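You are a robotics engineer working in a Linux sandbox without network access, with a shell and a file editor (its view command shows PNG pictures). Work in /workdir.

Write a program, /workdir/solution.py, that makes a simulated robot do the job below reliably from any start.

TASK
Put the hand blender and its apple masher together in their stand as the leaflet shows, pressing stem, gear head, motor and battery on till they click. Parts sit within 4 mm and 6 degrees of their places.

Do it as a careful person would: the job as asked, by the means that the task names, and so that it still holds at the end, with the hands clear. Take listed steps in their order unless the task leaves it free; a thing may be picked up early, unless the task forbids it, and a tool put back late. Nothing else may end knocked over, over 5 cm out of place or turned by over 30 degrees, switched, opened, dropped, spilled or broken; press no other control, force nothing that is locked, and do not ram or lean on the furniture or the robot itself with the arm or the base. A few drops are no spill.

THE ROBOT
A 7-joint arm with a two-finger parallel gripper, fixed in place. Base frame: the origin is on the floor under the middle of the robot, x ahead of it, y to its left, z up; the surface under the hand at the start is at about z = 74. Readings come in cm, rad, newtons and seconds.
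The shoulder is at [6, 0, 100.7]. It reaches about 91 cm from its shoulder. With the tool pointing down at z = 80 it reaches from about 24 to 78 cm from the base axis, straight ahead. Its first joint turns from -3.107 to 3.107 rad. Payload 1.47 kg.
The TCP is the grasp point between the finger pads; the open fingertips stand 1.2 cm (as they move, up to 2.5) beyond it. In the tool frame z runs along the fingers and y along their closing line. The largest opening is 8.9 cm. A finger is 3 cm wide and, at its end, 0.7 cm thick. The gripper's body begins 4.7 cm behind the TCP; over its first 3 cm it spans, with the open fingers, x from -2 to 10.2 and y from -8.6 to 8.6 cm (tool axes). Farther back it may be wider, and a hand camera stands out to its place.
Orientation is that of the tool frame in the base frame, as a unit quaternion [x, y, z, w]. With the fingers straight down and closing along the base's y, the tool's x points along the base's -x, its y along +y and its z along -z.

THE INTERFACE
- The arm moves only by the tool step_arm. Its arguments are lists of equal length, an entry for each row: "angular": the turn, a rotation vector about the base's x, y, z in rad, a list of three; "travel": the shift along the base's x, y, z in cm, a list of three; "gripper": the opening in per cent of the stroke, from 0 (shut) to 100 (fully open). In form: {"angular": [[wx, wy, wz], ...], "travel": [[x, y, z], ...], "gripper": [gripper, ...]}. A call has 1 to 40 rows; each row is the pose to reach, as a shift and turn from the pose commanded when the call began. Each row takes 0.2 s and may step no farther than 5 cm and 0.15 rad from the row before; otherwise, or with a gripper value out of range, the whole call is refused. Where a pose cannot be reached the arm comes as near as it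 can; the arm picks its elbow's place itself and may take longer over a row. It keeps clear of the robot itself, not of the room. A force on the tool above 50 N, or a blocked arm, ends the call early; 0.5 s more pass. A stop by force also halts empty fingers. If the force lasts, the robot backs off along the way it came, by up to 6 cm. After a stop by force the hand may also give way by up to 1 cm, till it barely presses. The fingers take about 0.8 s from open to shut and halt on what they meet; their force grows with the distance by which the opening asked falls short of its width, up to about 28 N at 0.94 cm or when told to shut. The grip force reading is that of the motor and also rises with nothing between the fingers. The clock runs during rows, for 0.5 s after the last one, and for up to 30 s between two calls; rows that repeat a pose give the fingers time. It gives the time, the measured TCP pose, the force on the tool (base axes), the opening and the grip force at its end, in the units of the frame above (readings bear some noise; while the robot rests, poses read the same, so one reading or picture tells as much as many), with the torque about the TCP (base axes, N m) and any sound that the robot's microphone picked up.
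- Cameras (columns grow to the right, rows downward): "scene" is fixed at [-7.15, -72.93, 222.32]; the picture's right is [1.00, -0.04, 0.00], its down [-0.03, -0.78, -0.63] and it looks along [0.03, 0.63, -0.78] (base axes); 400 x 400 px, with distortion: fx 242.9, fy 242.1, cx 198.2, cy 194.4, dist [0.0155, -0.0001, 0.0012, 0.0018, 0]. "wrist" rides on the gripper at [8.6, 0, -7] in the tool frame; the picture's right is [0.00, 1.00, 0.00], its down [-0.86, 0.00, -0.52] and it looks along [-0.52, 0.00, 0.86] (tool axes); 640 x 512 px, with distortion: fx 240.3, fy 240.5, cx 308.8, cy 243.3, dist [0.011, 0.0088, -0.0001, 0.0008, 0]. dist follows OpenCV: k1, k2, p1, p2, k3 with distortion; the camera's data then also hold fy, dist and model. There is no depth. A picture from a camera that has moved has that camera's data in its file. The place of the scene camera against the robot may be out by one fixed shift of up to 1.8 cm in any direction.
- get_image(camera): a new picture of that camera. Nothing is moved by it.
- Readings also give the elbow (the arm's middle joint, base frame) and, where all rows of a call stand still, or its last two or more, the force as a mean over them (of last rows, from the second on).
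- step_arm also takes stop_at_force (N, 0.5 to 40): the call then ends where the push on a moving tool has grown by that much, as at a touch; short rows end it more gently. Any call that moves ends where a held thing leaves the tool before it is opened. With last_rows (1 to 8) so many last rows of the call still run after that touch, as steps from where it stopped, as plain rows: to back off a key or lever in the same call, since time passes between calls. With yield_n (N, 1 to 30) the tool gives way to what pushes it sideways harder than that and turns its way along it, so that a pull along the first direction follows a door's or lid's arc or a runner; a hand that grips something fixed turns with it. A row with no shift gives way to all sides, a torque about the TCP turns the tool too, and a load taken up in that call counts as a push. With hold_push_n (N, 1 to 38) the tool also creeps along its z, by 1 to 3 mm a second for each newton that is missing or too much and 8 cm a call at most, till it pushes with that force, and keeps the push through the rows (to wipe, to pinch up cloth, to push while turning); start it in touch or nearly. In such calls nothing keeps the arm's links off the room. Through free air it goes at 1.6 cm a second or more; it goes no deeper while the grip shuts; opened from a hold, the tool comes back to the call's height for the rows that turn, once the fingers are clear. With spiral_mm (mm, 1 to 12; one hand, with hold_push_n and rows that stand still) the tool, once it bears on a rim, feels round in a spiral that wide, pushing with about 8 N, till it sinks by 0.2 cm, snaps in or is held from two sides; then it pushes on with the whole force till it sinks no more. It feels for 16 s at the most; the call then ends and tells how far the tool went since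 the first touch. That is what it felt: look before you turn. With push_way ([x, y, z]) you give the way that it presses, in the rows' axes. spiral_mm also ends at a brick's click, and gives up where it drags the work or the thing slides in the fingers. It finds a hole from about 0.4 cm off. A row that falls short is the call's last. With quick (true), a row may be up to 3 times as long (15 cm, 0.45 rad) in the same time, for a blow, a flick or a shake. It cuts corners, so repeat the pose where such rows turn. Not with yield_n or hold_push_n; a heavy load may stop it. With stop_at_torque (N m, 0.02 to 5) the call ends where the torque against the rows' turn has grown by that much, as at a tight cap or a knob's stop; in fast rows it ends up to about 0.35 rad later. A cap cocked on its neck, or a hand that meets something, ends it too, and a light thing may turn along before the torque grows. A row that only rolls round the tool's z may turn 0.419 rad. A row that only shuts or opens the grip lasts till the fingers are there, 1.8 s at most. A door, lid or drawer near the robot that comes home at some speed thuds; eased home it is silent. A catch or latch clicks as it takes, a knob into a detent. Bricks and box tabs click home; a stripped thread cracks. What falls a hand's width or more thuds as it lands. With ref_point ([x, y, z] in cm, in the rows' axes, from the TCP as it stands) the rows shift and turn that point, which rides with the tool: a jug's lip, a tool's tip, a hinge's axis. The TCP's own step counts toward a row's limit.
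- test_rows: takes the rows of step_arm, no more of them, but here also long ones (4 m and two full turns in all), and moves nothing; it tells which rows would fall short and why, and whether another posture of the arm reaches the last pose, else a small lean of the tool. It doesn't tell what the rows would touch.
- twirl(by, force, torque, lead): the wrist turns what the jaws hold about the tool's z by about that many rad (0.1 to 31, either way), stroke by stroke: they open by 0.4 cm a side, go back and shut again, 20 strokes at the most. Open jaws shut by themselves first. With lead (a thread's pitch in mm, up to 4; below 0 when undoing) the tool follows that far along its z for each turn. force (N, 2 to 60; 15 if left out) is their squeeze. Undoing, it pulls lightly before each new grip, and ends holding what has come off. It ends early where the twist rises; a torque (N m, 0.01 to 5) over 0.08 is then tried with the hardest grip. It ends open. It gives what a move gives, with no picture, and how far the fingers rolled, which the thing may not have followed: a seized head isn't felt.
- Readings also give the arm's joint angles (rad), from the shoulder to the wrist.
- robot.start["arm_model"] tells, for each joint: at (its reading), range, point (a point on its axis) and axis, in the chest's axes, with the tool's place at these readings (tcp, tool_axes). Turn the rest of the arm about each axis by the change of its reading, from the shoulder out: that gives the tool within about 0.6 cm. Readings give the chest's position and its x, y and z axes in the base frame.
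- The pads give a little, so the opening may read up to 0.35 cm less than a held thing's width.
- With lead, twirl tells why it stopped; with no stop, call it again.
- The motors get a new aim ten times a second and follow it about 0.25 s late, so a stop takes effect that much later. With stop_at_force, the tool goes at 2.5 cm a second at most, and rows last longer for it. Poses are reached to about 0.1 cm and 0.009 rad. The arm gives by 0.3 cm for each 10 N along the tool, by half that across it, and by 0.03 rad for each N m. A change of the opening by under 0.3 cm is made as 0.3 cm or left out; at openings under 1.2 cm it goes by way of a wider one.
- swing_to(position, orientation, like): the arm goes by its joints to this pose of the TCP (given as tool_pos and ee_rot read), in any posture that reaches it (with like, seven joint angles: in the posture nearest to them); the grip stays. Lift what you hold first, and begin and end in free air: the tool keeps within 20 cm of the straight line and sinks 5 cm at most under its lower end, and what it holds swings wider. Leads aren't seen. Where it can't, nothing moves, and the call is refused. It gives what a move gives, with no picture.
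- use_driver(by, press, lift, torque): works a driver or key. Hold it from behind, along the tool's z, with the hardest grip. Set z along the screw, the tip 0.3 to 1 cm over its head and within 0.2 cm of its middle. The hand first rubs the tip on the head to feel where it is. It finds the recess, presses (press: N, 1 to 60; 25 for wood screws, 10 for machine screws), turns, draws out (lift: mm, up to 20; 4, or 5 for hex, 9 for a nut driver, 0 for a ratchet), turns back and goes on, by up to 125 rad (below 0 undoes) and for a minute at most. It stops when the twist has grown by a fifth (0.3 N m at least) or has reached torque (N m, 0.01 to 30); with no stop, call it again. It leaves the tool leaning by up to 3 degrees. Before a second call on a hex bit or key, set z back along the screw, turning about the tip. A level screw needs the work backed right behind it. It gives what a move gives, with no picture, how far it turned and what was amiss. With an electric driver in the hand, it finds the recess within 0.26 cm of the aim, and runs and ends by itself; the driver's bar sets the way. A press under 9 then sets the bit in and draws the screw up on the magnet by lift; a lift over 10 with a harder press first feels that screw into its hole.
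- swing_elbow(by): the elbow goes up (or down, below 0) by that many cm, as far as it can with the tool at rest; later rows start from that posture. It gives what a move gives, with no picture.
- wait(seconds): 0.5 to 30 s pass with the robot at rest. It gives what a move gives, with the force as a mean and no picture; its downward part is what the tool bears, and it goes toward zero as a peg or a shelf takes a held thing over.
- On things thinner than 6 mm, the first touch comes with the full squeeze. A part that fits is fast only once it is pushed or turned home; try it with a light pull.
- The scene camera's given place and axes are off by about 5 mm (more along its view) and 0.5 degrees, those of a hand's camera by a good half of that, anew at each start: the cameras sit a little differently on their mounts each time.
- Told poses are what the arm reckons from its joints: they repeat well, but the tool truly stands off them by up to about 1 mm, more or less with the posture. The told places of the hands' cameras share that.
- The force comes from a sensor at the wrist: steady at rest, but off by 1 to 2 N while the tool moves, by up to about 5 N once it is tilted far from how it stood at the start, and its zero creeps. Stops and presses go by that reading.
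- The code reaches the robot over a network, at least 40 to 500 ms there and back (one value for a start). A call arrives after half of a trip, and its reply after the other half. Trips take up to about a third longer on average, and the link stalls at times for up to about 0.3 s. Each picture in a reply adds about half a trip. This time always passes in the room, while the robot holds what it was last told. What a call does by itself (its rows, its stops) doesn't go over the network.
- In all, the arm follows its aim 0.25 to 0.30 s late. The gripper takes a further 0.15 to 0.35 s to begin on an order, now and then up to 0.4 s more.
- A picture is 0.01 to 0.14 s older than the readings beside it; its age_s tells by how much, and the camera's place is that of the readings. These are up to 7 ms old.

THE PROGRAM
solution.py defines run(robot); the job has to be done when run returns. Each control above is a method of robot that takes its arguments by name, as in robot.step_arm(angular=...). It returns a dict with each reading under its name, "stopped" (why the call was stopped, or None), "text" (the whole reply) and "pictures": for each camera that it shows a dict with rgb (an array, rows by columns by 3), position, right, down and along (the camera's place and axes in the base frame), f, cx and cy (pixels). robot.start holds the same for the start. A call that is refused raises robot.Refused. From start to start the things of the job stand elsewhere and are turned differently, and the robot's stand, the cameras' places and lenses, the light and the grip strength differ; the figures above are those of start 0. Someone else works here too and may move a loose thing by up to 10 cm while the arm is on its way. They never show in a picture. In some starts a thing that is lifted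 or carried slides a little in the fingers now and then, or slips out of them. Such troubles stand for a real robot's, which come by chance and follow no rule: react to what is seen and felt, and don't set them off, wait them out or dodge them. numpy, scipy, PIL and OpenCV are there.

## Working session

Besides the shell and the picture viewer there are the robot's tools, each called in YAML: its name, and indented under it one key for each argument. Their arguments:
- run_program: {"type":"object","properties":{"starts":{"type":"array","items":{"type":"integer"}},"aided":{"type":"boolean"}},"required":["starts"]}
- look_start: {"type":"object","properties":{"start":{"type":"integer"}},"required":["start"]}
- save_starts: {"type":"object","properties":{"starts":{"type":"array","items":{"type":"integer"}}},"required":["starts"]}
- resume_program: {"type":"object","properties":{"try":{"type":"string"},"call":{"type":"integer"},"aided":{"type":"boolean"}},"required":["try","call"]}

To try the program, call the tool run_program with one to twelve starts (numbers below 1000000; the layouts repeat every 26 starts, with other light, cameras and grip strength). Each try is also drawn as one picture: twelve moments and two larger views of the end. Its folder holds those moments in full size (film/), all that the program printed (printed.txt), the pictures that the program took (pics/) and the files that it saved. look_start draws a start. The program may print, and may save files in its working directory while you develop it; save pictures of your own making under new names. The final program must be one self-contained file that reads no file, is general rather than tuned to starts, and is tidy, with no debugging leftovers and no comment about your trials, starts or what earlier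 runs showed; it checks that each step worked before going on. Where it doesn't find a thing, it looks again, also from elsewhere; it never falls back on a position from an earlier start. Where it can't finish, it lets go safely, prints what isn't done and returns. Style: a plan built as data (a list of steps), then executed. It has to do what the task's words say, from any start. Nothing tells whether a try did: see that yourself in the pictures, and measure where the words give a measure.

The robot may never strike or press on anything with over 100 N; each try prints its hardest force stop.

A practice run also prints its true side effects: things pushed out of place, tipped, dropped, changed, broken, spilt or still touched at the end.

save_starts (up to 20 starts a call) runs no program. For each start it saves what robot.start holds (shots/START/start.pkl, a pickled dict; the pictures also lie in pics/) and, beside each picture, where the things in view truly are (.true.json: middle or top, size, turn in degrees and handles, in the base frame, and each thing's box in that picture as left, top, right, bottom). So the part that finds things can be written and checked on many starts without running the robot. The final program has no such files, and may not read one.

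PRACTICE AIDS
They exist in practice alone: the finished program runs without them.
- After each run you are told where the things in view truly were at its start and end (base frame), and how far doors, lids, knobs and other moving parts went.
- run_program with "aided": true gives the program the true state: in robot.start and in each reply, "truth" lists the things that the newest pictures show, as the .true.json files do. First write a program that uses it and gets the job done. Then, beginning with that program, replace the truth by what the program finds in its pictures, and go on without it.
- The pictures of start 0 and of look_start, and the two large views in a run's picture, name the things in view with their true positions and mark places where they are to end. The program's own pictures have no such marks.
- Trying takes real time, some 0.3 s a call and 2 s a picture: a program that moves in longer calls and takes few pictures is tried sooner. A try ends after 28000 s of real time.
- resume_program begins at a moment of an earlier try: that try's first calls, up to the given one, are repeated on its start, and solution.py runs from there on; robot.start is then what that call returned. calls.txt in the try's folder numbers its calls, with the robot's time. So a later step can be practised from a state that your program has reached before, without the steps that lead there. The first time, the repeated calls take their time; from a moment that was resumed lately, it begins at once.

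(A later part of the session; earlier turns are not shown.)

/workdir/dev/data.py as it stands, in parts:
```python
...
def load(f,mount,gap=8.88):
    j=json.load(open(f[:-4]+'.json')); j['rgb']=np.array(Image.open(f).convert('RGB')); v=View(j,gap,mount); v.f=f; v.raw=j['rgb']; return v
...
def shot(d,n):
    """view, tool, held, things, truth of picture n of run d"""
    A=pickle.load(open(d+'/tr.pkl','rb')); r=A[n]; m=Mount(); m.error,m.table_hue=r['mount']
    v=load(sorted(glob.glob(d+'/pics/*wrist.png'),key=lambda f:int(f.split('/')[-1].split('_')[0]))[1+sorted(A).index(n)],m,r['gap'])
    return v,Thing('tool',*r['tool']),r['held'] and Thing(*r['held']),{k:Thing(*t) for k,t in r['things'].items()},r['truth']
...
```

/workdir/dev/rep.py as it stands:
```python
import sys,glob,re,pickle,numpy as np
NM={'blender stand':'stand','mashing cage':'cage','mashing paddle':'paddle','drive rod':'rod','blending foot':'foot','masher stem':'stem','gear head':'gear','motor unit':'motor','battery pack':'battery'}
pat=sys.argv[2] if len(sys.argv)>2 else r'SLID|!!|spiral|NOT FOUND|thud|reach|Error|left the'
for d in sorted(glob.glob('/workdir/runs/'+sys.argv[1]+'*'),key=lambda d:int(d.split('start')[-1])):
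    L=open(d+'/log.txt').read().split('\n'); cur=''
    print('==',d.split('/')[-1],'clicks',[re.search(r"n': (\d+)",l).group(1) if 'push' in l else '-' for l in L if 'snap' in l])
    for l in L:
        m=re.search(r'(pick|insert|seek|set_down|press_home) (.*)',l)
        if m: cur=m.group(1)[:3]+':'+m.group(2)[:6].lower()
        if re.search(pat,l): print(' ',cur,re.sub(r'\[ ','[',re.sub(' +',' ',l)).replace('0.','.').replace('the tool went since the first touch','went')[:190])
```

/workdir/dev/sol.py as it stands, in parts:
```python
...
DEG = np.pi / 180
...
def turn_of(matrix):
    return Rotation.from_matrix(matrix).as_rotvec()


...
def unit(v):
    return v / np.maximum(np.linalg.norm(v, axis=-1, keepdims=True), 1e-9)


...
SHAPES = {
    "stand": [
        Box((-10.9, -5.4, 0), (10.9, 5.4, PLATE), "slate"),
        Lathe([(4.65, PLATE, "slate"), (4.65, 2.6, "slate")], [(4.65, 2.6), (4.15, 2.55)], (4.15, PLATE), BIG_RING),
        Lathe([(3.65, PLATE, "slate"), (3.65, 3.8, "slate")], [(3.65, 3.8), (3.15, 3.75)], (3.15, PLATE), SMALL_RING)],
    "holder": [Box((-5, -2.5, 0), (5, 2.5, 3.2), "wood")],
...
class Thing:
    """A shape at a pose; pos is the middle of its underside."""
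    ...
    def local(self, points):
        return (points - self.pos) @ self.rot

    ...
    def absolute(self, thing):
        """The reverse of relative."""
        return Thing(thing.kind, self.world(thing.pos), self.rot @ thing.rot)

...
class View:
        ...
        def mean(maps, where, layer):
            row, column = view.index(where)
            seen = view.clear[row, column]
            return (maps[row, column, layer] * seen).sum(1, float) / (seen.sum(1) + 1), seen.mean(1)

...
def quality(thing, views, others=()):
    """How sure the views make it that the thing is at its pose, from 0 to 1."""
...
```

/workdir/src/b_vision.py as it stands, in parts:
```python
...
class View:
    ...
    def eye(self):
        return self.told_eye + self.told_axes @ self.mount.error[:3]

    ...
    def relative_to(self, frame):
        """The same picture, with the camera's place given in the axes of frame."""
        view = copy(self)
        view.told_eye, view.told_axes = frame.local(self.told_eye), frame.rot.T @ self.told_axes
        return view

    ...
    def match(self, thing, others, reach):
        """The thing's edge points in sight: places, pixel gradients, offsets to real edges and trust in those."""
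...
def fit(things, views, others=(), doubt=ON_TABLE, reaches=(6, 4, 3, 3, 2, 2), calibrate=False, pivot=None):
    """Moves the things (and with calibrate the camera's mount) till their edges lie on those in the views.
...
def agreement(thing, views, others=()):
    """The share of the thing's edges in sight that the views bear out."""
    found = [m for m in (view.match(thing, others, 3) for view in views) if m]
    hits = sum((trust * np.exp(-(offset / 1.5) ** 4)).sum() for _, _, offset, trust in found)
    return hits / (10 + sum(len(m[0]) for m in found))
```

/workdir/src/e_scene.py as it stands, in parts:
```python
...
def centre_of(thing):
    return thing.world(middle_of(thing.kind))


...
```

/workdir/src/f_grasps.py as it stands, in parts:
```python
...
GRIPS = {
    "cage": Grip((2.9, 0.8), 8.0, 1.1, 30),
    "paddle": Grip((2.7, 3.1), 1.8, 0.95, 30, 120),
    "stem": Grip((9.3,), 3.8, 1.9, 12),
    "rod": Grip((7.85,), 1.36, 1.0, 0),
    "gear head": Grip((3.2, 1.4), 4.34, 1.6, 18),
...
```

```bash
cd /workdir && sed -i "s/.replace('0.','.').replace/.replace(' 0.',' .').replace('-0.','-.').replace('[0.','[.').replace/" dev/rep.py && cat > dev/e7.py <<'E'
exec(open('/workdir/dev/data.py').read())
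np.set_printoptions(precision=1)
for d in sorted(glob.glob('runs/'+sys.argv[1]+'*')):
    A=pickle.load(open(d+'/tr.pkl','rb')); last=None
    for n,r in sorted(A.items()):
        if not r['held']: last=None; continue
        tool=Thing('t',*r['tool']); h=Thing(*r['held'])
        if last is None: last=centre_of(h); first=h
        c=[x for x in r['truth'] if NM.get(x['name'])==h.kind]
        if not c: continue
        x=min(c,key=lambda x:np.linalg.norm(tool.local(np.array(x['centre']))-last)); now=tool.local(np.array(x['centre']))
        if np.linalg.norm(now-last)>.22: print(d[5:],n,h.kind,last,'->',now,'tilt',x['tilt'],'exp',round(tool.absolute(first).tilt/DEG))
        last=now
E
python3 dev/e7.py 01[13]; grep -n -E "seek|find|choose|set_f|check_hold|refit cage" runs/013_start3/log.txt | sed -n '12,60p' | sed 's/  */ /g; s/\[ /[/g' | cut -c1-170
```

```text
011_start0 51 paddle [0.1 0.  2.6] -> [-0.6  0.4  2.5] tilt 1 exp 0
011_start0 86 paddle [-0.  -0.   2.6] -> [ 0.5 -0.7  2.5] tilt 1 exp 0
011_start0 179 foot [ 0.  -0.   5.3] -> [-0.2  0.1  5.4] tilt 1 exp 0
011_start0 231 rod [0.1 0.1 5.1] -> [-0.1  0.   4.9] tilt 4 exp 3
011_start2 56 paddle [-0.   0.   2.4] -> [ 0.7 -0.2  2.5] tilt 1 exp 0
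013_start1 42 paddle [ 0.  -0.   2.5] -> [-0.3  0.7  2.5] tilt 0 exp 0
013_start1 145 motor [0.  0.  3.7] -> [-0. -0.  4.] tilt 0 exp 0
013_start4 44 paddle [ 0.1 -0.   2.5] -> [0.8 0.2 2.5] tilt 0 exp 0
013_start5 42 paddle [ 0.1 -0.   2.5] -> [0.1 0.7 2.5] tilt 0 exp 0
013_start6 44 paddle [-0.  -0.   2.6] -> [0.4 0.6 2.6] tilt 0 exp 0
013_start7 57 paddle [-0.  -0.   2.5] -> [-1.  -0.3  2.6] tilt 0 exp 0
013_start7 71 stem [-0.  0.  4.] -> [-0.2 -0.   4.2] tilt 0 exp 0
013_start7 104 gear head [0.1 0.1 1.3] -> [0.  0.1 1.5] tilt 0 exp 0
013_start7 134 foot [-0.1 -0.   5.5] -> [-0.4 -0.   5.3] tilt 3 exp 1
013_start7 151 rod [0.  0.  4.9] -> [-0.1  0.   5.1] tilt 1 exp 0
013_start7 192 battery [0.  0.  1.4] -> [-0.2  0.   1.5] tilt 0 exp 0
16: 24 70.0 refit cage v1 q 0.80 [59.15 -30.26 74.02] d [-0.08 0.03 0. ] err [-0.04 0.04 0.02] tilt 0.0/0 
17: 26 73.5 refit cage v1 q 0.59 [59.22 -30.24 74.03] d [0.07 0.02 0. ] err [0.02 0.06 0.03] tilt 0.0/0 
18: 26 73.5 refit cage v2 q 0.69 [59.19 -30.24 74.03] d [0.03 0.02 0. ] err [-0.01 0.06 0.03] tilt 0.0/0 
20: 28 78.5 set_fingers 0.0 -> 7.95 F [0.0, 0.1, 0.3] 
24: 29 82.7 seek cage
25: 35 95.4 find cage v3 q 0.49 [61.43 -5.75 79.34] ax [-0.27 0.72 -0.64] err [-0.06 0.15 -1.01] tilt 129.7/29 [1.7s]
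27: 35 95.4 choose_grasp [61.21 -5.17 79.27 110.51 0. ] c 2.0 seat False q [-0.39 0.4 0.33 1.58 0.01 1.22 -1.94] [6.5s]
28: 37 107.0 refit cage v1 q 0.45 [61.43 -5.85 79.46] d [-0. -0.1 0.12] err [-0.13 -0.1 -1.01] tilt 134.7/29 
29: 37 107.0 refit cage v1 q 0.45 [61.43 -5.85 79.46] d [-0. -0.1 0.12] err [-0.13 -0.1 -1.01] tilt 134.7/29 
30: 37 107.0 find cage v1 q 0.45 [61.43 -5.85 79.46] ax [-0.31 0.64 -0.7 ] err [-0.13 -0.1 -1.01] tilt 134.7/29 
31: 39 110.2 refit cage v1 q 0.36 [61.48 -5.84 79.49] d [0.05 0.01 0.03] err [-0.05 -0.19 -1.08] tilt 139.2/29 
32: 39 110.2 refit cage v2 q 0.41 [61.44 -5.8 79.37] d [0.01 0.05 -0.09] err [-0.11 -0.07 -1.13] tilt 136.0/29 
33: 39 110.2 refit cage v2 q 0.41 [61.44 -5.8 79.37] d [0.01 0.05 -0.09] err [-0.11 -0.07 -1.13] tilt 136.0/29 
34: 39 110.2 find cage v2 q 0.41 [61.44 -5.8 79.37] ax [-0.31 0.62 -0.72] err [-0.11 -0.07 -1.13] tilt 136.0/29 
36: 41 116.5 set_fingers 0.0 -> 8.64 F [0.1, -0.3, -0.1] 
38: 43 119.2 seek cage
39: 49 131.5 find cage v3 q 0.48 [60.57 -4.66 78.24] ax [-0.17 -0.07 -0.98] err [-0.23 -0.4 -2.52] tilt 169.3/34 [1.5s]
41: 49 131.5 choose_grasp [60.31 -4.78 78.27 -156.94 -10. ] c 4.8 seat False q [-0.01 0.33 -0.03 1.67 -0.13 1.21 2.02] [2.9s]
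42: 51 140.1 refit cage v1 q 0.53 [60.51 -4.43 78.56] d [-0.06 0.23 0.31] err [-0.1 -0.22 -2.23] tilt 173.1/34 
43: 51 140.1 refit cage v1 q 0.53 [60.51 -4.43 78.56] d [-0.06 0.23 0.31] err [-0.1 -0.22 -2.23] tilt 173.1/34 
44: 51 140.1 find cage v1 q 0.53 [60.51 -4.43 78.56] ax [-0.06 -0.1 -0.99] err [-0.1 -0.22 -2.23] tilt 173.1/34 
45: 53 143.6 refit cage v1 q 0.22 [60.65 -4.27 78.28] d [0.14 0.16 -0.27] err [0.19 -0.06 -2.51] tilt 173.8/34 
46: 53 143.6 refit cage v2 q 0.33 [60.51 -4.33 78.53] d [-0. 0.1 -0.03] err [0.01 -0.16 -2.26] tilt 172.8/34 
47: 53 143.6 refit cage v2 q 0.33 [60.51 -4.33 78.53] d [-0. 0.1 -0.03] err [0.01 -0.16 -2.26] tilt 172.8/34 
48: 53 143.6 find cage v2 NOT FOUND 
50: 53 143.6 seek cage
51: 59 158.1 find cage v3 q 0.57 [60.94 -4.16 80.38] ax [-0.16 -0.18 -0.97] err [0.16 -0.09 -0.36] tilt 166.1/34 [1.5s]
53: 59 158.1 choose_grasp [60.6 -4.57 79.89 49.69 50. ] c 2.0 seat False q [-0.42 0.33 0.33 1.69 0.03 1.2 -1.95] [9.2s]
54: 61 174.0 refit cage v1 q 0.65 [60.49 -4.7 80.58] d [-0.45 -0.54 0.2 ] err [0.01 -0.2 -0.21] tilt 176.5/34 
57: 61 174.0 choose_grasp [60.37 -4.02 78.32 -72.93 40. ] c 2.8 seat False q [-0.78 0.11 0.26 2.21 1.08 0.99 -2.1 ] [51.7s]
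58: 63 212.0 refit cage v1 q 0.71 [60.58 -4.15 81.15] d [0.09 0.56 0.57] err [0.06 0.14 0.35] tilt 176.4/34 
59: 65 214.9 refit cage v1 q 0.39 [60.95 -4.12 80.95] d [0.37 0.03 -0.2 ] err [0.04 -0.09 0.24] tilt 162.1/34 
60: 65 214.9 refit cage v2 q 0.57 [60.75 -4.21 80.86] d [0.17 -0.06 -0.29] err [0.13 0.09 0.06] tilt 175.2/34 
62: 67 220.5 set_fingers 0.0 -> 8.61 F [-2.9, 0.5, 2.2] 
64: 69 223.6 seek cage
65: 75 236.9 find cage v3 q 0.54 [61.27 -4.58 76.65] ax [-0.35 0.13 0.93] err [0.14 0.06 -0.68] tilt 21.9/34 [1.6s]
67: 75 236.9 choose_grasp [60.26 -4.2 79.78 -20.82 0. ] c 0.0 seat True q [-0.69 0.38 0.66 1.68 -0.11 1.2 -1.85] 
68: 77 245.3 refit cage v1 q 0.65 [61.52 -4.51 77.44] d [0.25 0.08 0.79] err [0.14 0.09 -0. ] tilt 30.1/34 
69: 79 248.4 refit cage v1 q 0.77 [61.53 -4.45 77.28] d [0.01 0.05 -0.16] err [0.01 0.12 -0.25] tilt 35.0/34 
70: 79 248.4 refit cage v2 q 0.72 [61.66 -4.46 77.44] d [0.14 0.04 0.01] err [0.14 0.11 -0.08] tilt 35.2/34 
73: 79 248.4 choose_grasp [59.94 -4.18 80.25 -9.36 10. ] c 0.0 seat False q [-0.49 0.42 0.46 1.9 -0.24 0.88 0.31] [1.1s]
74: 81 252.5 refit cage v1 q 0.72 [61.58 -4.45 77.67] d [-0.08 0.02 0.22] err [0.1 0.11 0.16] tilt 33.7/34 
75: 83 255.5 refit cage v1 q 0.72 [61.55 -4.48 77.26] d [-0.03 -0.03 -0.4 ] err [0.04 0.1 -0.26] tilt 35.0/34 
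76: 83 255.5 refit cage v2 q 0.73 [61.68 -4.47 77.48] d [0.1 -0.03 -0.19] err [0.16 0.09 -0.05] tilt 35.2/34 
78: 85 261.2 set_fingers 0.0 -> 7.95 F [0.4, 0.2, -0.3] 
80: 87 263.4 check_hold q 0.39 [1.27 0. 3.45] -25.5 | fit q 0.63 d [-0.2 -0.07 0.2 ] -24.0 | err [0.09 -0.05 0.03] tilt 35.7/33 [0.6s]
81: 89 267.9 check_hold q 0.36 [1.27 0. 3.45] -25.5 | fit q 0.65 d [-0.25 -0.02 0.15] -23.5 | err [0.02 -0.1 0.27] tilt 0.2/3 [0.5s]
```

```bash
cd /workdir && cat > dev/e8.py <<'E'
exec(open('/workdir/dev/data.py').read())
np.set_printoptions(precision=2)
# in-hand dataset: views with the pose held at the first picture after a pick
D=[]
for d in sorted(glob.glob('runs/'+sys.argv[1]+'*')):
    A=pickle.load(open(d+'/tr.pkl','rb')); first=None;k=0
    for n,r in sorted(A.items()):
        if not r['held']: first=None;k=0; continue
        if first is None: first=Thing(*r['held'])
        k+=1
        if k>2: continue
        v,tool,h,T,tr=shot(d,n); D.append((d[5:]+f':{n}',first,v.relative_to(tool)))
for kind in GRIPS:
    R=[]
    for name,h,v in D:
        if h.kind!=kind: continue
        t=replace(h)
        for reach in (3,3,2,2,2): fit([t],[v],doubt=(0.02, 0.02, 0.04, 2e-3, 0.004, 0.02),reaches=[reach],pivot=np.zeros(3))
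        R.append([quality(h,[v]),quality(t,[v]),agreement(t,[v]),*(t.pos-h.pos),turn_of(t.rot@h.rot.T)[1]/DEG])
    R=np.array(R); print(kind,len(R),'\n med',np.median(R,0),'\n min',R.min(0),'\n max',R.max(0))
    # per feature offsets
    pts=[];
    for name,h,v in D:
        if h.kind!=kind or kind=='paddle': continue
        p,g,o,tr=v.match(h,[],3); l=h.local(p); gl=g@h.rot; rad=unit(l*[1,1,0])
        pts.append(np.c_[np.hypot(l[:,0],l[:,1]),l[:,2],(gl*rad).sum(1),gl[:,2],o,tr])
    if not pts: continue
    pts=np.vstack(pts); S=SHAPES[kind][0]; used=np.zeros(len(pts),bool); out=''
    for r,z in S.rings:
        m=(abs(pts[:,0]-r)<1e-3)&(abs(pts[:,1]-z)<1e-3); used|=m; P=pts[m]
        if len(P)<10: continue
        x=np.zeros(2)
        for _ in range(8):
            w=P[:,5]/(1+((P[:,4]-P[:,2:4]@x)/1.)**2)**2; x=np.linalg.solve(P[:,2:4].T*w@P[:,2:4]+np.eye(2)*20,P[:,2:4].T*w@P[:,4])
        out+=f' ring({r},{z}) {x} t{P[:,5].mean():.1f};'
    for z0,z1 in zip(S.z,S.z[1:]):
        P=pts[~used&(pts[:,1]>z0)&(pts[:,1]<z1)&(pts[:,5]>.3)]
        if len(P)>8: out+=f' side({z0:.1f}-{z1:.1f}) {np.median(P[:,4]/P[:,2]):.2f};'
    print(out)
E
python3 dev/e8.py '01[13]'
```

```text
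cage 16 
 med [ 0.48  0.63  0.68 -0.03 -0.01 -0.04 -0.39] 
 min [ 0.34  0.43  0.45 -0.08 -0.04 -0.08 -0.78] 
 max [ 0.61  0.74  0.81  0.02  0.07  0.04 -0.12]
 ring(4,0) [-0.01  0.08] t0.9; ring(4,3.6) [-0.    0.05] t0.9; ring(3.75,3.6) [0.05 0.06] t0.9; ring(0.28,2) [-0.01  0.04] t0.9; side(0.0-3.6) -0.01;
paddle 16 
 med [ 0.42  0.49  0.55 -0.02 -0.01 -0.03 -0.07] 
 min [ 0.31  0.43  0.48 -0.03 -0.05 -0.08 -0.16] 
 max [ 0.56  0.56  0.71 -0.    0.03  0.02 -0.02]
stem 14 
 med [ 0.65  0.78  0.8  -0.02 -0.02  0.04 -0.09] 
 min [ 0.47  0.71  0.73 -0.07 -0.11  0.01 -0.4 ] 
 max [0.77 0.82 0.85 0.05 0.12 0.08 0.15]
 ring(4,0.95) [0.02 0.01] t1.0; ring(1.9,9.8) [0.03 0.04] t0.9; ring(1.4,11.3) [ 0.02 -0.04] t0.8; ring(0.42,11.3) [-0.   -0.04] t0.9; side(0.6-1.0) -0.00; side(3.3-8.9) -0.03; side(9.8-11.3) 0.04;
rod 26 
 med [ 0.6   0.62  0.75 -0.05  0.02 -0.02 -0.24] 
 min [ 0.36  0.46  0.59 -0.1  -0.08 -0.1  -0.41] 
 max [0.77 0.77 0.81 0.01 0.07 0.02 0.06]
 ring(0.33,0) [0.01 0.19] t0.9; ring(0.68,7.18) [0.04 0.13] t1.0; ring(0.68,8.5) [-0.09  0.04] t0.8; side(0.0-7.2) 0.01;
gear head 12 
 med [ 0.39  0.6   0.66 -0.01 -0.01  0.07  0.09] 
 min [ 0.13  0.5   0.53 -0.04 -0.06 -0.03 -0.02] 
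 max [0.59 0.68 0.71 0.05 0.05 0.16 0.18]
 ring(2.17,0) [0.01 0.06] t1.0; ring(2.03,4.68) [-0.01 -0.06] t0.8; ring(0.65,5.2) [-0.04 -0.01] t0.7; side(0.0-4.5) 0.03; side(4.7-5.2) -0.02;
foot 12 
 med [ 0.44  0.66  0.72 -0.01  0.03  0.05 -0.01] 
 min [ 0.31  0.57  0.64 -0.05 -0.1  -0.08 -0.15] 
 max [0.63 0.72 0.85 0.08 0.07 0.12 0.17]
 ring(3,1) [ 0.01 -0.61] t0.8; ring(2.09,12.65) [-0.   -0.04] t0.8; ring(1.4,14.1) [ 0.01 -0.03] t0.8; ring(0.42,14.1) [-0.01 -0.03] t0.9; side(0.0-1.2) -0.01; side(1.2-2.4) 0.03; side(4.2-6.9) 0.00; side(6.9-11.5) 0.01; side(12.7-14.1) 0.00;
motor 10 
 med [ 0.39  0.67  0.72  0.04 -0.01  0.04  0.1 ] 
 min [ 0.34  0.58  0.64 -0.04 -0.1  -0.07 -0.06] 
 max [0.59 0.69 0.74 0.13 0.08 0.09 0.33]
 ring(2.35,0) [0.06 0.05] t1.0; ring(2.38,0.97) [0.07 0.01] t1.0; ring(2.41,6.72) [ 0.01 -0.14] t1.0; ring(2.41,10.1) [-0.08 -0.21] t1.0; ring(1.56,10.62) [-0.02  0.02] t0.6; ring(1.56,12) [-0.03  0.03] t0.8; side(0.0-1.0) 0.08; side(1.0-6.7) 0.00; side(10.6-12.0) 0.02;
battery 8 
 med [ 0.52  0.7   0.75 -0.02 -0.03 -0.01  0.06] 
 min [ 0.41  0.66  0.7  -0.06 -0.08 -0.06 -0.09] 
 max [0.67 0.75 0.8  0.01 0.05 0.05 0.26]
 ring(2.36,0) [-0.    0.06] t0.9; ring(2.38,1.93) [0.05 0.13] t1.0; ring(2.38,2.37) [0.05 0.13] t1.0; ring(2.22,4.45) [-0.05  0.04] t0.7; side(0.0-1.9) 0.04;
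```

```bash
cd /workdir && wc -l src/*.py && cat src/a_shapes.py src/b_vision.py
```

```text
  246 src/a_shapes.py
  208 src/b_vision.py
  138 src/c_search.py
  241 src/d_arm.py
  121 src/e_scene.py
  170 src/f_grasps.py
  377 src/g_job.py
 1501 total
"""Assembles the hand blender and its apple masher in their stand, as the leaflet shows.

Things are found by matching their shapes to pictures of the wrist camera. PLAN lists the
leaflet's steps; each is a pick, a guarded insertion and a check by touch, sound and sight.
Lengths are in cm, angles in rad, forces in N.
"""
from contextlib import suppress
from copy import copy
from dataclasses import dataclass, field, replace
from functools import cached_property, lru_cache, partial
from itertools import product, repeat

import cv2
import numpy as np
from scipy.ndimage import distance_transform_edt, maximum_filter1d
from scipy.spatial.transform import Rotation

TABLE = 74.0
UP = np.array([0.0, 0.0, 1.0])
DEG = np.pi / 180


def turn(vector):
    return Rotation.from_rotvec(vector).as_matrix()


def turn_of(matrix):
    return Rotation.from_matrix(matrix).as_rotvec()


def about_z(angle):
    return turn(np.multiply.outer(angle, UP))


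def about_y(angle):
    return turn(np.multiply.outer(angle, [0.0, 1.0, 0.0]))


def unit(v):
    return v / np.maximum(np.linalg.norm(v, axis=-1, keepdims=True), 1e-9)


def wrap(angle, period=2 * np.pi):
    return (angle + period / 2) % period - period / 2


def azimuth(v):
    return np.arctan2(v[..., 1], v[..., 0])


def spread(a, b, step):
    """Evenly spaced values from a to b, no farther apart than step."""
    return np.linspace(a, b, int(np.ceil(np.linalg.norm(np.subtract(b, a)) / step - 1e-9)) + 1)


def circle(count):
    a = np.linspace(0, 2 * np.pi, count, endpoint=False)
    return np.c_[np.cos(a), np.sin(a), 0 * a]


# ---------------------------------------------------------------- shapes

class Lathe:
    """A solid of revolution.

    outline: (radius, height, colour up to the next point), from the bottom up.
    rings: (radius, height) of the circles that show as edges.
    bore: (radius, floor height) of a hollow that is open at the top.
    """

    def __init__(self, outline, rings, bore=None, x=0.0):
        self.outline, self.rings, self.bore = outline, rings, bore
        self.at = np.array([x, 0.0, 0.0])
        self.r = np.array([p[0] for p in outline], float)
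        self.z = np.array([p[1] for p in outline]) + 1e-6 * np.arange(len(outline))

    def edges(self, eye):
        """Points and tangents of the rings and of the contour that is seen from eye."""
        eye = eye - self.at
        points, tangents = [], []
        for r, z in self.rings:
            ring = circle(int(20 + 9 * r))
            points.append(r * ring + z * UP)
            tangents.append(np.cross(UP, ring))
        for r0, z0, r1, z1 in zip(self.r, self.z, self.r[1:], self.z[1:]):
            cosine = (r0 + (r1 - r0) / (z1 - z0) * (eye[2] - z0)) / (np.hypot(*eye[:2]) + 1e-9)
            if abs(cosine) < 0.97 and z1 - z0 > 0.15:
                for a in azimuth(eye) + np.array([-1, 1]) * np.arccos(cosine):
                    out = np.array([np.cos(a), np.sin(a), 0])
                    line = spread(r0 * out + z0 * UP, r1 * out + z1 * UP, 0.35)
                    points.append((line[1:] + line[:-1]) / 2)
                    tangents.append(unit(np.diff(line, axis=0)))
        return np.vstack(points) + self.at, np.vstack(tangents)

    def surface(self):
        """Points all over the surface, and their colours."""
        points, colours = [], []
        last = self.outline[-1]
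        lid = [(*self.bore, last[2]), (0, self.bore[1])] if self.bore else [(0, last[1])]
        for a, b in zip(self.outline + lid, self.outline[1:] + lid):
            line = spread(a[:2], b[:2], 0.5)
            for r, z in (line[1:] + line[:-1]) / 2:
                ring = circle(int(4 + 12 * r))
                points.append(r * ring + z * UP + self.at)
                colours += [a[2]] * len(ring)
        return np.vstack(points), np.array(colours)

    def hides(self, points, eye):
        p = points - self.at
        ray = unit(eye - points) + 1e-7
        flat = (ray[:, :2] ** 2).sum(1)
        nearest, half = -(p * ray)[:, :2].sum(1) / flat, self.r.max() / np.sqrt(flat)
        ends = (self.z[[0, -1], None] - p[:, 2]) / ray[:, 2]
        first = np.maximum(np.maximum(nearest - half, ends.min(0)), 0.1)
        last = np.minimum(nearest + half, ends.max(0))
        hidden = last > first
        t = first[hidden, None] + (last - first)[hidden, None] * np.linspace(0, 1, 30) ** 1.5
        q = p[hidden, None] + t[..., None] * ray[hidden, None]
        hidden[hidden] = (np.hypot(q[..., 0], q[..., 1]) < np.interp(q[..., 2], self.z, self.r) - 0.02).any(1)
        if self.bore:
            r, floor = self.bore
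            mouth = p + ray * ends[1][:, None]
            hidden &= ~((np.hypot(p[:, 0], p[:, 1]) < self.r[-1] - 0.02) & (p[:, 2] > floor - 0.02)
                        & (np.hypot(mouth[:, 0], mouth[:, 1]) < r + 0.02) & (ray[:, 2] > 0))
        return hidden


class Box:
    """A box between two corners, turned by rot about its thing's origin."""

    def __init__(self, low, high, colour="any", rot=np.eye(3)):
        self.low, self.high = np.minimum(low, high), np.maximum(low, high)
        self.colour, self.rot = colour, rot
        self.corners = np.array(list(product(*zip(self.low, self.high)))) @ rot.T
        self.lines = [spread(self.corners[i], self.corners[i | bit], 0.7)
                      for bit in (1, 2, 4) for i in range(8) if not i & bit]

    def edges(self, eye):
        lines = [line for line in self.lines if len(line) > 2]
        return (np.vstack([(line[1:] + line[:-1]) / 2 for line in lines]),
                np.vstack([unit(np.diff(line, axis=0)) for line in lines]))

    def surface(self, step=0.5):
        grid = np.stack(np.meshgrid(*map(spread, self.low, self.high, [step] * 3)), -1).reshape(-1, 3)
        grid = grid[((grid == self.low) | (grid == self.high)).any(1)]
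        return grid @ self.rot.T, np.array([self.colour] * len(grid))

    def contains(self, points):
        p = points @ self.rot
        return ((p > self.low) & (p < self.high)).all(-1)

    def hides(self, points, eye):
        p, ray = points @ self.rot, (eye - points) @ self.rot + 1e-9
        a, b = (self.low + 0.02 - p) / ray, (self.high - 0.02 - p) / ray
        return np.maximum(np.minimum(a, b).max(1), 0) < np.minimum(np.maximum(a, b).min(1), 1)


BIG_RING, SMALL_RING, PLATE = -5.2, 5.8, 1.4
SHAPES = {
    "stand": [
        Box((-10.9, -5.4, 0), (10.9, 5.4, PLATE), "slate"),
        Lathe([(4.65, PLATE, "slate"), (4.65, 2.6, "slate")], [(4.65, 2.6), (4.15, 2.55)], (4.15, PLATE), BIG_RING),
        Lathe([(3.65, PLATE, "slate"), (3.65, 3.8, "slate")], [(3.65, 3.8), (3.15, 3.75)], (3.15, PLATE), SMALL_RING)],
    "holder": [Box((-5, -2.5, 0), (5, 2.5, 3.2), "wood")],
    "leaflet": [Box((0, -21, -0.3), (32.4, 21, 0), "paper", about_y(-55 * DEG))],
    "cage": [Lathe([(4, 0, "cream"), (4, 3.6, "cream")], [(4, 0), (4, 3.6), (3.75, 3.6), (0.28, 2)], (3.75, 0.4))],
    "paddle": [Lathe([(0.9, 0, "green"), (0.9, 3.4, "green")], [(0.9, 3.4), (0.5, 3.4)])]
    + [Box((0.8, -0.14, 0), (3.35, 0.14, 1.35), "green", about_z(k * 120 * DEG)) for k in range(3)],
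    "stem": [Lathe([(3.65, 0, "cream"), (3.7, 0.6, "cream"), (4, 0.6, "cream"), (4, 0.95, "cream"),
                    (1.66, 2.33, "cream"), (1.3, 3.3, "cream"), (1.9, 8.85, "cream"), (1.9, 9.8, "cream"),
                    (1.4, 9.8, "cream"), (1.4, 11.3, "cream")],
                   [(4, 0.95), (1.9, 9.8), (1.4, 11.3), (0.42, 11.3)])],
    "rod": [Lathe([(0.33, 0, "any"), (0.33, 7.18, "black"), (0.68, 7.18, "black"), (0.68, 8.5, "black")],
                  [(0.33, 0), (0.68, 7.18), (0.68, 8.5)])],
    "gear head": [Lathe([(2.17, 0, "green"), (2.17, 4.5, "green"), (2.03, 4.68, "green"), (0.65, 4.68, "black"),
                         (0.65, 5.2, "black")], [(2.17, 0), (2.03, 4.68), (0.65, 5.2)])],
    "foot": [Lathe([(3, 0, "any"), (3, 1.2, "any"), (2.7, 2.4, "steel"), (1.9, 3.3, "steel"), (1.05, 4.2, "any"),
                    (1.18, 6.85, "any"), (2.09, 11.45, "any"), (2.09, 12.65, "steel"), (1.4, 12.65, "steel"),
                    (1.4, 14.1, "steel")], [(3, 1), (2.09, 12.65), (1.4, 14.1), (0.42, 14.1)])],
    "motor": [Lathe([(2.35, 0, "black"), (2.38, 0.97, "any"), (2.41, 6.72, "black"), (2.41, 10.1, "any"),
                     (2.38, 10.4, "steel"), (2.23, 10.62, "steel"), (1.56, 10.62, "black"), (1.56, 12, "black")],
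                    [(2.35, 0), (2.38, 0.97), (2.41, 6.72), (2.41, 10.1), (1.56, 10.62), (1.56, 12)])],
    "battery": [Lathe([(2.36, 0, "black"), (2.38, 1.93, "any"), (2.38, 2.37, "black"), (2.38, 4.1, "black"),
                       (2.22, 4.45, "black"), (1.7, 4.7, "black")],
                      [(2.36, 0), (2.38, 1.93), (2.38, 2.37), (2.22, 4.45)])],
}


@lru_cache(None)
def surface_of(kind):
    return tuple(map(np.concatenate, zip(*(solid.surface() for solid in SHAPES[kind]))))


@dataclass(eq=False)
class Thing:
    """A shape at a pose; pos is the middle of its underside."""
    kind: str
    pos: np.ndarray
    rot: np.ndarray = field(default_factory=lambda: np.eye(3))

    def world(self, points):
        return np.asarray(points) @ self.rot.T + self.pos

    def local(self, points):
        return (points - self.pos) @ self.rot

    def relative(self, thing):
        """The other thing, with its pose given in this one's axes."""
        return Thing(thing.kind, self.local(thing.pos), self.rot.T @ thing.rot)

    def absolute(self, thing):
        """The reverse of relative."""
        return Thing(thing.kind, self.world(thing.pos), self.rot @ thing.rot)

    @property
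    def tilt(self):
        return np.arccos(np.clip(self.rot[2, 2], -1, 1))

    def cloud(self):
        return self.world(surface_of(self.kind)[0])

    def hides(self, points, eye):
        points, eye = self.local(points), self.local(eye)
        return np.any([solid.hides(points, eye) for solid in SHAPES[self.kind]], 0)

    def edges(self, eye):
        """Points and tangents of the edges that the thing turns toward eye."""
        points, tangents = map(np.vstack, zip(*(solid.edges(self.local(eye)) for solid in SHAPES[self.kind])))
        points = self.world(points)
        seen = ~self.hides(points, eye)
        return points[seen], tangents[seen] @ self.rot.T


STROKE = 8.9


def fingertip(gap):
    """How far the fingertips stand beyond the TCP; their linkage swings them forward as they shut."""
    return np.sqrt(5.5 ** 2 - (3.55 - (STROKE - gap) / 2) ** 2) - 3.0


def finger_boxes(gap):
    tip, y = fingertip(gap), gap / 2
    sections = [(1.5, 0.9, tip - 1.5, tip), (1.5, 1.5, tip - 4, tip - 1.5), (1.9, 4.1, -7.7, tip - 4)]
    return [Box((-half, side * y, back), (half, side * (y + thick), front))
            for side in (-1, 1) for half, thick, back, front in sections]


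# ---------------------------------------------------------------- pictures

# Ranges of lightness, greenness and warmth, as log ratios to those of the bare table.
COLOURS = {
    "table": ((-1.2, 0.7), (-0.025, 0.03), (-0.06, 0.12)),
    "black": ((-9, -0.5), (-0.18, -0.02), (-0.16, 0.1)),
    "cream": ((-0.7, 0.9), (-0.12, -0.05), (0.0, 0.16)),
    "steel": ((-0.5, 2), (-0.15, -0.06), (-0.16, 0.02)),
    "green": ((-9, 0.6), (0.1, 0.8), (-0.02, 0.42)),
    "wood": ((-1.1, 0.6), (-0.1, 0.03), (0.33, 0.8)),
    "slate": ((-1.2, 0.1), (-0.15, -0.06), (-0.28, -0.1)),
    "paper": ((-0.2, 0.9), (-0.15, -0.07), (-0.08, 0.08)),
}
COLOUR_BLUR = (0.15, 0.02, 0.04)
DIRECTIONS = 8


class Mount:
    """What the pictures have shown of the wrist camera itself."""

    def __init__(self):
        self.error = np.zeros(6)  # its shift and turn from its told place, in its own axes
        self.table_hue = None  # greenness and warmth of the bare table


class View:
    """One picture of the wrist camera."""

    def __init__(self, picture, gap, mount):
        self.mount = mount
        self.told_eye = np.array(picture["position"], float)
        self.told_axes = Rotation.from_matrix(np.c_[picture["right"], picture["down"], picture["along"]]).as_matrix()
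        self.focal = np.array([picture["f"], picture.get("fy", picture["f"])])
        self.centre = np.array([picture["cx"], picture["cy"]]) - 0.5
        self.dist = picture.get("dist", np.zeros(5))
        self.rgb = cv2.GaussianBlur(np.asarray(picture["rgb"], np.float32), (0, 0), 0.7)
        self.clear = self.past_hand(gap)
        self.exposure = float(self.rgb[self.clear].mean()) / 100

    @property
    def eye(self):
        return self.told_eye + self.told_axes @ self.mount.error[:3]

    @property
    def axes(self):
        return self.told_axes @ turn(self.mount.error[3:])

    def lens(self, c):
        """The pixels of points that are given in the camera's axes."""
        k1, k2, p1, p2, k3 = self.dist
        depth = np.maximum(c[..., 2], 0.3)
        x, y = np.clip(c[..., 0] / depth, -2.5, 2.5), np.clip(c[..., 1] / depth, -2.5, 2.5)
        r = x * x + y * y
        gain = 1 + r * (k1 + r * (k2 + r * k3)) + 2 * (p1 * y + p2 * x)
        return np.stack([x * gain + p2 * r, y * gain + p1 * r], -1) * self.focal + self.centre

    def project(self, points):
        return self.lens((points - self.eye) @ self.axes)

    def relative_to(self, frame):
        """The same picture, with the camera's place given in the axes of frame."""
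        view = copy(self)
        view.told_eye, view.told_axes = frame.local(self.told_eye), frame.rot.T @ self.told_axes
        return view

    def without(self, thing):
        """The same picture, with the thing masked out."""
        view, mask = copy(self), self.clear.astype(np.uint8)
        for point in thing.cloud():
            radius = 0.5 * self.focal[0] / np.linalg.norm(point - self.told_eye)
            cv2.circle(mask, self.project(point).astype(int).tolist(), int(radius), 0, -1)
        view.clear = mask > 0
        return view

    def sees(self, points, things):
        """Which of the points are in the picture and hidden by none of the things."""
        seen, eye = self.clear[self.index(self.project(points))], self.eye
        for thing in things:
            if seen.any():
                seen[seen] = ~thing.hides(points[seen], eye)
        return seen

    def past_hand(self, gap):
        """A mask of the pixels that the robot's own hand leaves free."""
        mask = np.zeros(self.rgb.shape[:2], np.uint8)
        mask[1:int(0.81 * len(mask)), 1:-1] = 1
        axes = CAMERA_AXES @ turn(self.mount.error[3:])
        eye = CAMERA + CAMERA_AXES @ self.mount.error[:3]
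        for box in finger_boxes(gap):
            outline = self.lens((np.vstack(box.lines) - eye) @ axes)
            cv2.fillConvexPoly(mask, cv2.convexHull(outline.astype(np.int32)), 0)
        return cv2.erode(mask, np.ones((9, 9), np.uint8)) > 0

    def index(self, pixels):
        """Rows and columns of pixels; those outside the picture land on its masked border."""
        ij = np.clip(pixels + 0.5, 0, np.array(self.clear.shape[::-1]) - 1).astype(int)
        return ij[..., 1], ij[..., 0]

    @cached_property
    def tones(self):
        r, g, b = np.log(cv2.GaussianBlur(self.rgb, (0, 0), 0.8) + 8).transpose(2, 0, 1)
        return np.dstack([(r + g + b) / 3, g - (r + b) / 2, r - b])

    @cached_property
    def likeness(self):
        """For each pixel and each of COLOURS, how well they agree, from 0 to 1."""
        tones = self.tones - np.float32([0, *self.mount.table_hue])
        table = self.clear & (np.abs(tones[..., 1:]) < 0.03).all(2)
        tones[..., 0] -= np.median(tones[table if table.sum() > 2000 else self.clear, 0])
        maps = []
        for ranges in COLOURS.values():
            low, high = np.float32(ranges).T
            maps.append(np.exp(-(((tones - np.clip(tones, low, high)) / np.float32(COLOUR_BLUR)) ** 2).sum(2)))
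        return np.dstack(maps).astype(np.float16)

    @cached_property
    def edginess(self):
        """For each pixel and each direction, whether an edge runs that way nearby, from 0 to 1."""
        gx, gy = (cv2.Sobel(self.rgb, -1, *order) / (4 * self.exposure) for order in ((1, 0), (0, 1)))
        tensor = ((gx + 1j * gy) ** 2).sum(2)
        strength, angle = np.clip((np.sqrt(np.abs(tensor)) - 4) / 10, 0, 1), np.angle(-tensor)
        maps = [strength * np.maximum(np.cos(angle - 2 * np.pi * k / DIRECTIONS), 0) ** 2 for k in range(DIRECTIONS)]
        maps = [cv2.GaussianBlur(cv2.dilate(np.float32(m), np.ones((3, 3))), (0, 0), 1.5) for m in maps]
        return np.dstack(maps).astype(np.float16)

    def sample(self, pixels):
        return cv2.remap(self.rgb, pixels.astype(np.float32), None, cv2.INTER_CUBIC, borderMode=cv2.BORDER_REPLICATE)

    def nearest_edges(self, pixels, normals, reach):
        """Offset and strength of the likeliest edge within reach along each normal."""
        steps = np.arange(-reach - 1, reach + 1.01, 0.5)
        line = pixels[:, None] + steps[:, None] * normals[:, None]
        along = normals[:, None, ::-1] * [1, -1]
        profile = np.mean([self.sample(line + k * along) for k in (-1.5, 0, 1.5)], 0)
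        slope = np.linalg.norm(profile[:, 2:] - profile[:, :-2], axis=2) / self.exposure
        before, here, after, steps = slope[:, :-2], slope[:, 1:-1], slope[:, 2:], steps[2:-2]
        merit = (here > before) * (here >= after) * here * np.exp(-(steps / reach) ** 2)
        best = np.arange(len(pixels)), merit.argmax(1)
        bend = np.minimum((before - 2 * here + after)[best], -1e-6)
        offset = steps[best[1]] + np.clip((before - after)[best] / bend, -1, 1) / 4
        return offset, np.where(merit[best] > 0, here[best], 0)

    def match(self, thing, others, reach):
        """The thing's edge points in sight: places, pixel gradients, offsets to real edges and trust in those."""
        points, tangents = thing.edges(self.eye)
        seen = self.sees(points, [other for other in others if other is not thing])
        points, tangents = points[seen], tangents[seen]
        if len(points) < 8:
            return None
        pixels = self.project(points)
        jacobian = (self.project(points[:, None] + 0.01 * np.eye(3)) - pixels[:, None]) / 0.01
        normals = unit(np.einsum("nk,nkj->nj", tangents, jacobian)[:, ::-1] * [1, -1])
        offset, strength = self.nearest_edges(pixels, normals, reach)
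        return points, np.einsum("nkj,nj->nk", jacobian, normals), offset, np.clip((strength - 3) / 8, 0, 1)


CAMERA = np.array([8.6, 0.0, -7.0])
CAMERA_AXES = np.array([[0, 1, 0], [-0.856, 0, -0.517], [-0.517, 0, 0.856]]).T

ON_TABLE = (1, 1, 0.01, 1e-4, 1e-4, 0.2)
ANYHOW = (1, 1, 1, 0.3, 0.3, 0.3)
MOUNT_DOUBT = (0.3, 0.3, 0.3, 0.006, 0.006, 0.006)
ARM_DOUBT = (0.02, 0.02, 0.02, 4e-4, 4e-4, 4e-4)


def fit(things, views, others=(), doubt=ON_TABLE, reaches=(6, 4, 3, 3, 2, 2), calibrate=False, pivot=None):
    """Moves the things (and with calibrate the camera's mount) till their edges lie on those in the views.

    doubt is how far each may shift along and turn about the base's axes; it turns about pivot, or else its origin.
    """
    mount = views[0].mount
    prior = 1 / np.r_[np.tile(doubt, len(things)), np.tile(ARM_DOUBT, len(views)),
                      MOUNT_DOUBT if calibrate else np.full(6, 1e-7)] ** 2
    blocks = np.arange(len(prior)).reshape(-1, 6)
    moved = np.zeros(len(prior))
    for reach in reaches:
        terms = []
        for (i, thing), (j, view) in product(enumerate(things), enumerate(views, len(things))):
            found = view.match(thing, [*things, *others], reach)
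            if found:
                points, gradient, offset, trust = found
                camera = -np.c_[gradient @ view.axes, np.cross(points - view.eye, gradient) @ view.axes]
                lever = points - (thing.pos if pivot is None else pivot)
                rows = np.c_[gradient, np.cross(lever, gradient), camera, camera]
                terms.append((blocks[[i, j, -1]].ravel(), rows, offset - camera @ moved[blocks[j]], trust))
        step = np.zeros(len(prior))
        for scale in (reach, reach / 1.5, reach / 2, reach / 2):
            normal, pull = np.diag(prior), -prior * moved
            for index, rows, offset, trust in terms:
                weight = 0.4 * trust / (1 + ((offset - rows @ step[index]) / scale) ** 2) ** 2
                normal[np.ix_(index, index)] += rows.T * weight @ rows
                pull[index] += rows.T * weight @ offset
            step = np.linalg.solve(normal, pull)
        moved += step
        mount.error = mount.error + step[-6:]
        for thing, change in zip(things, step[blocks]):
            if pivot is not None:
                thing.pos = pivot + turn(change[3:]) @ (thing.pos - pivot)
            thing.pos, thing.rot = thing.pos + change[:3], turn(change[3:]) @ thing.rot


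def agreement(thing, views, others=()):
    """The share of the thing's edges in sight that the views bear out."""
    found = [m for m in (view.match(thing, others, 3) for view in views) if m]
    hits = sum((trust * np.exp(-(offset / 1.5) ** 4)).sum() for _, _, offset, trust in found)
    return hits / (10 + sum(len(m[0]) for m in found))
```

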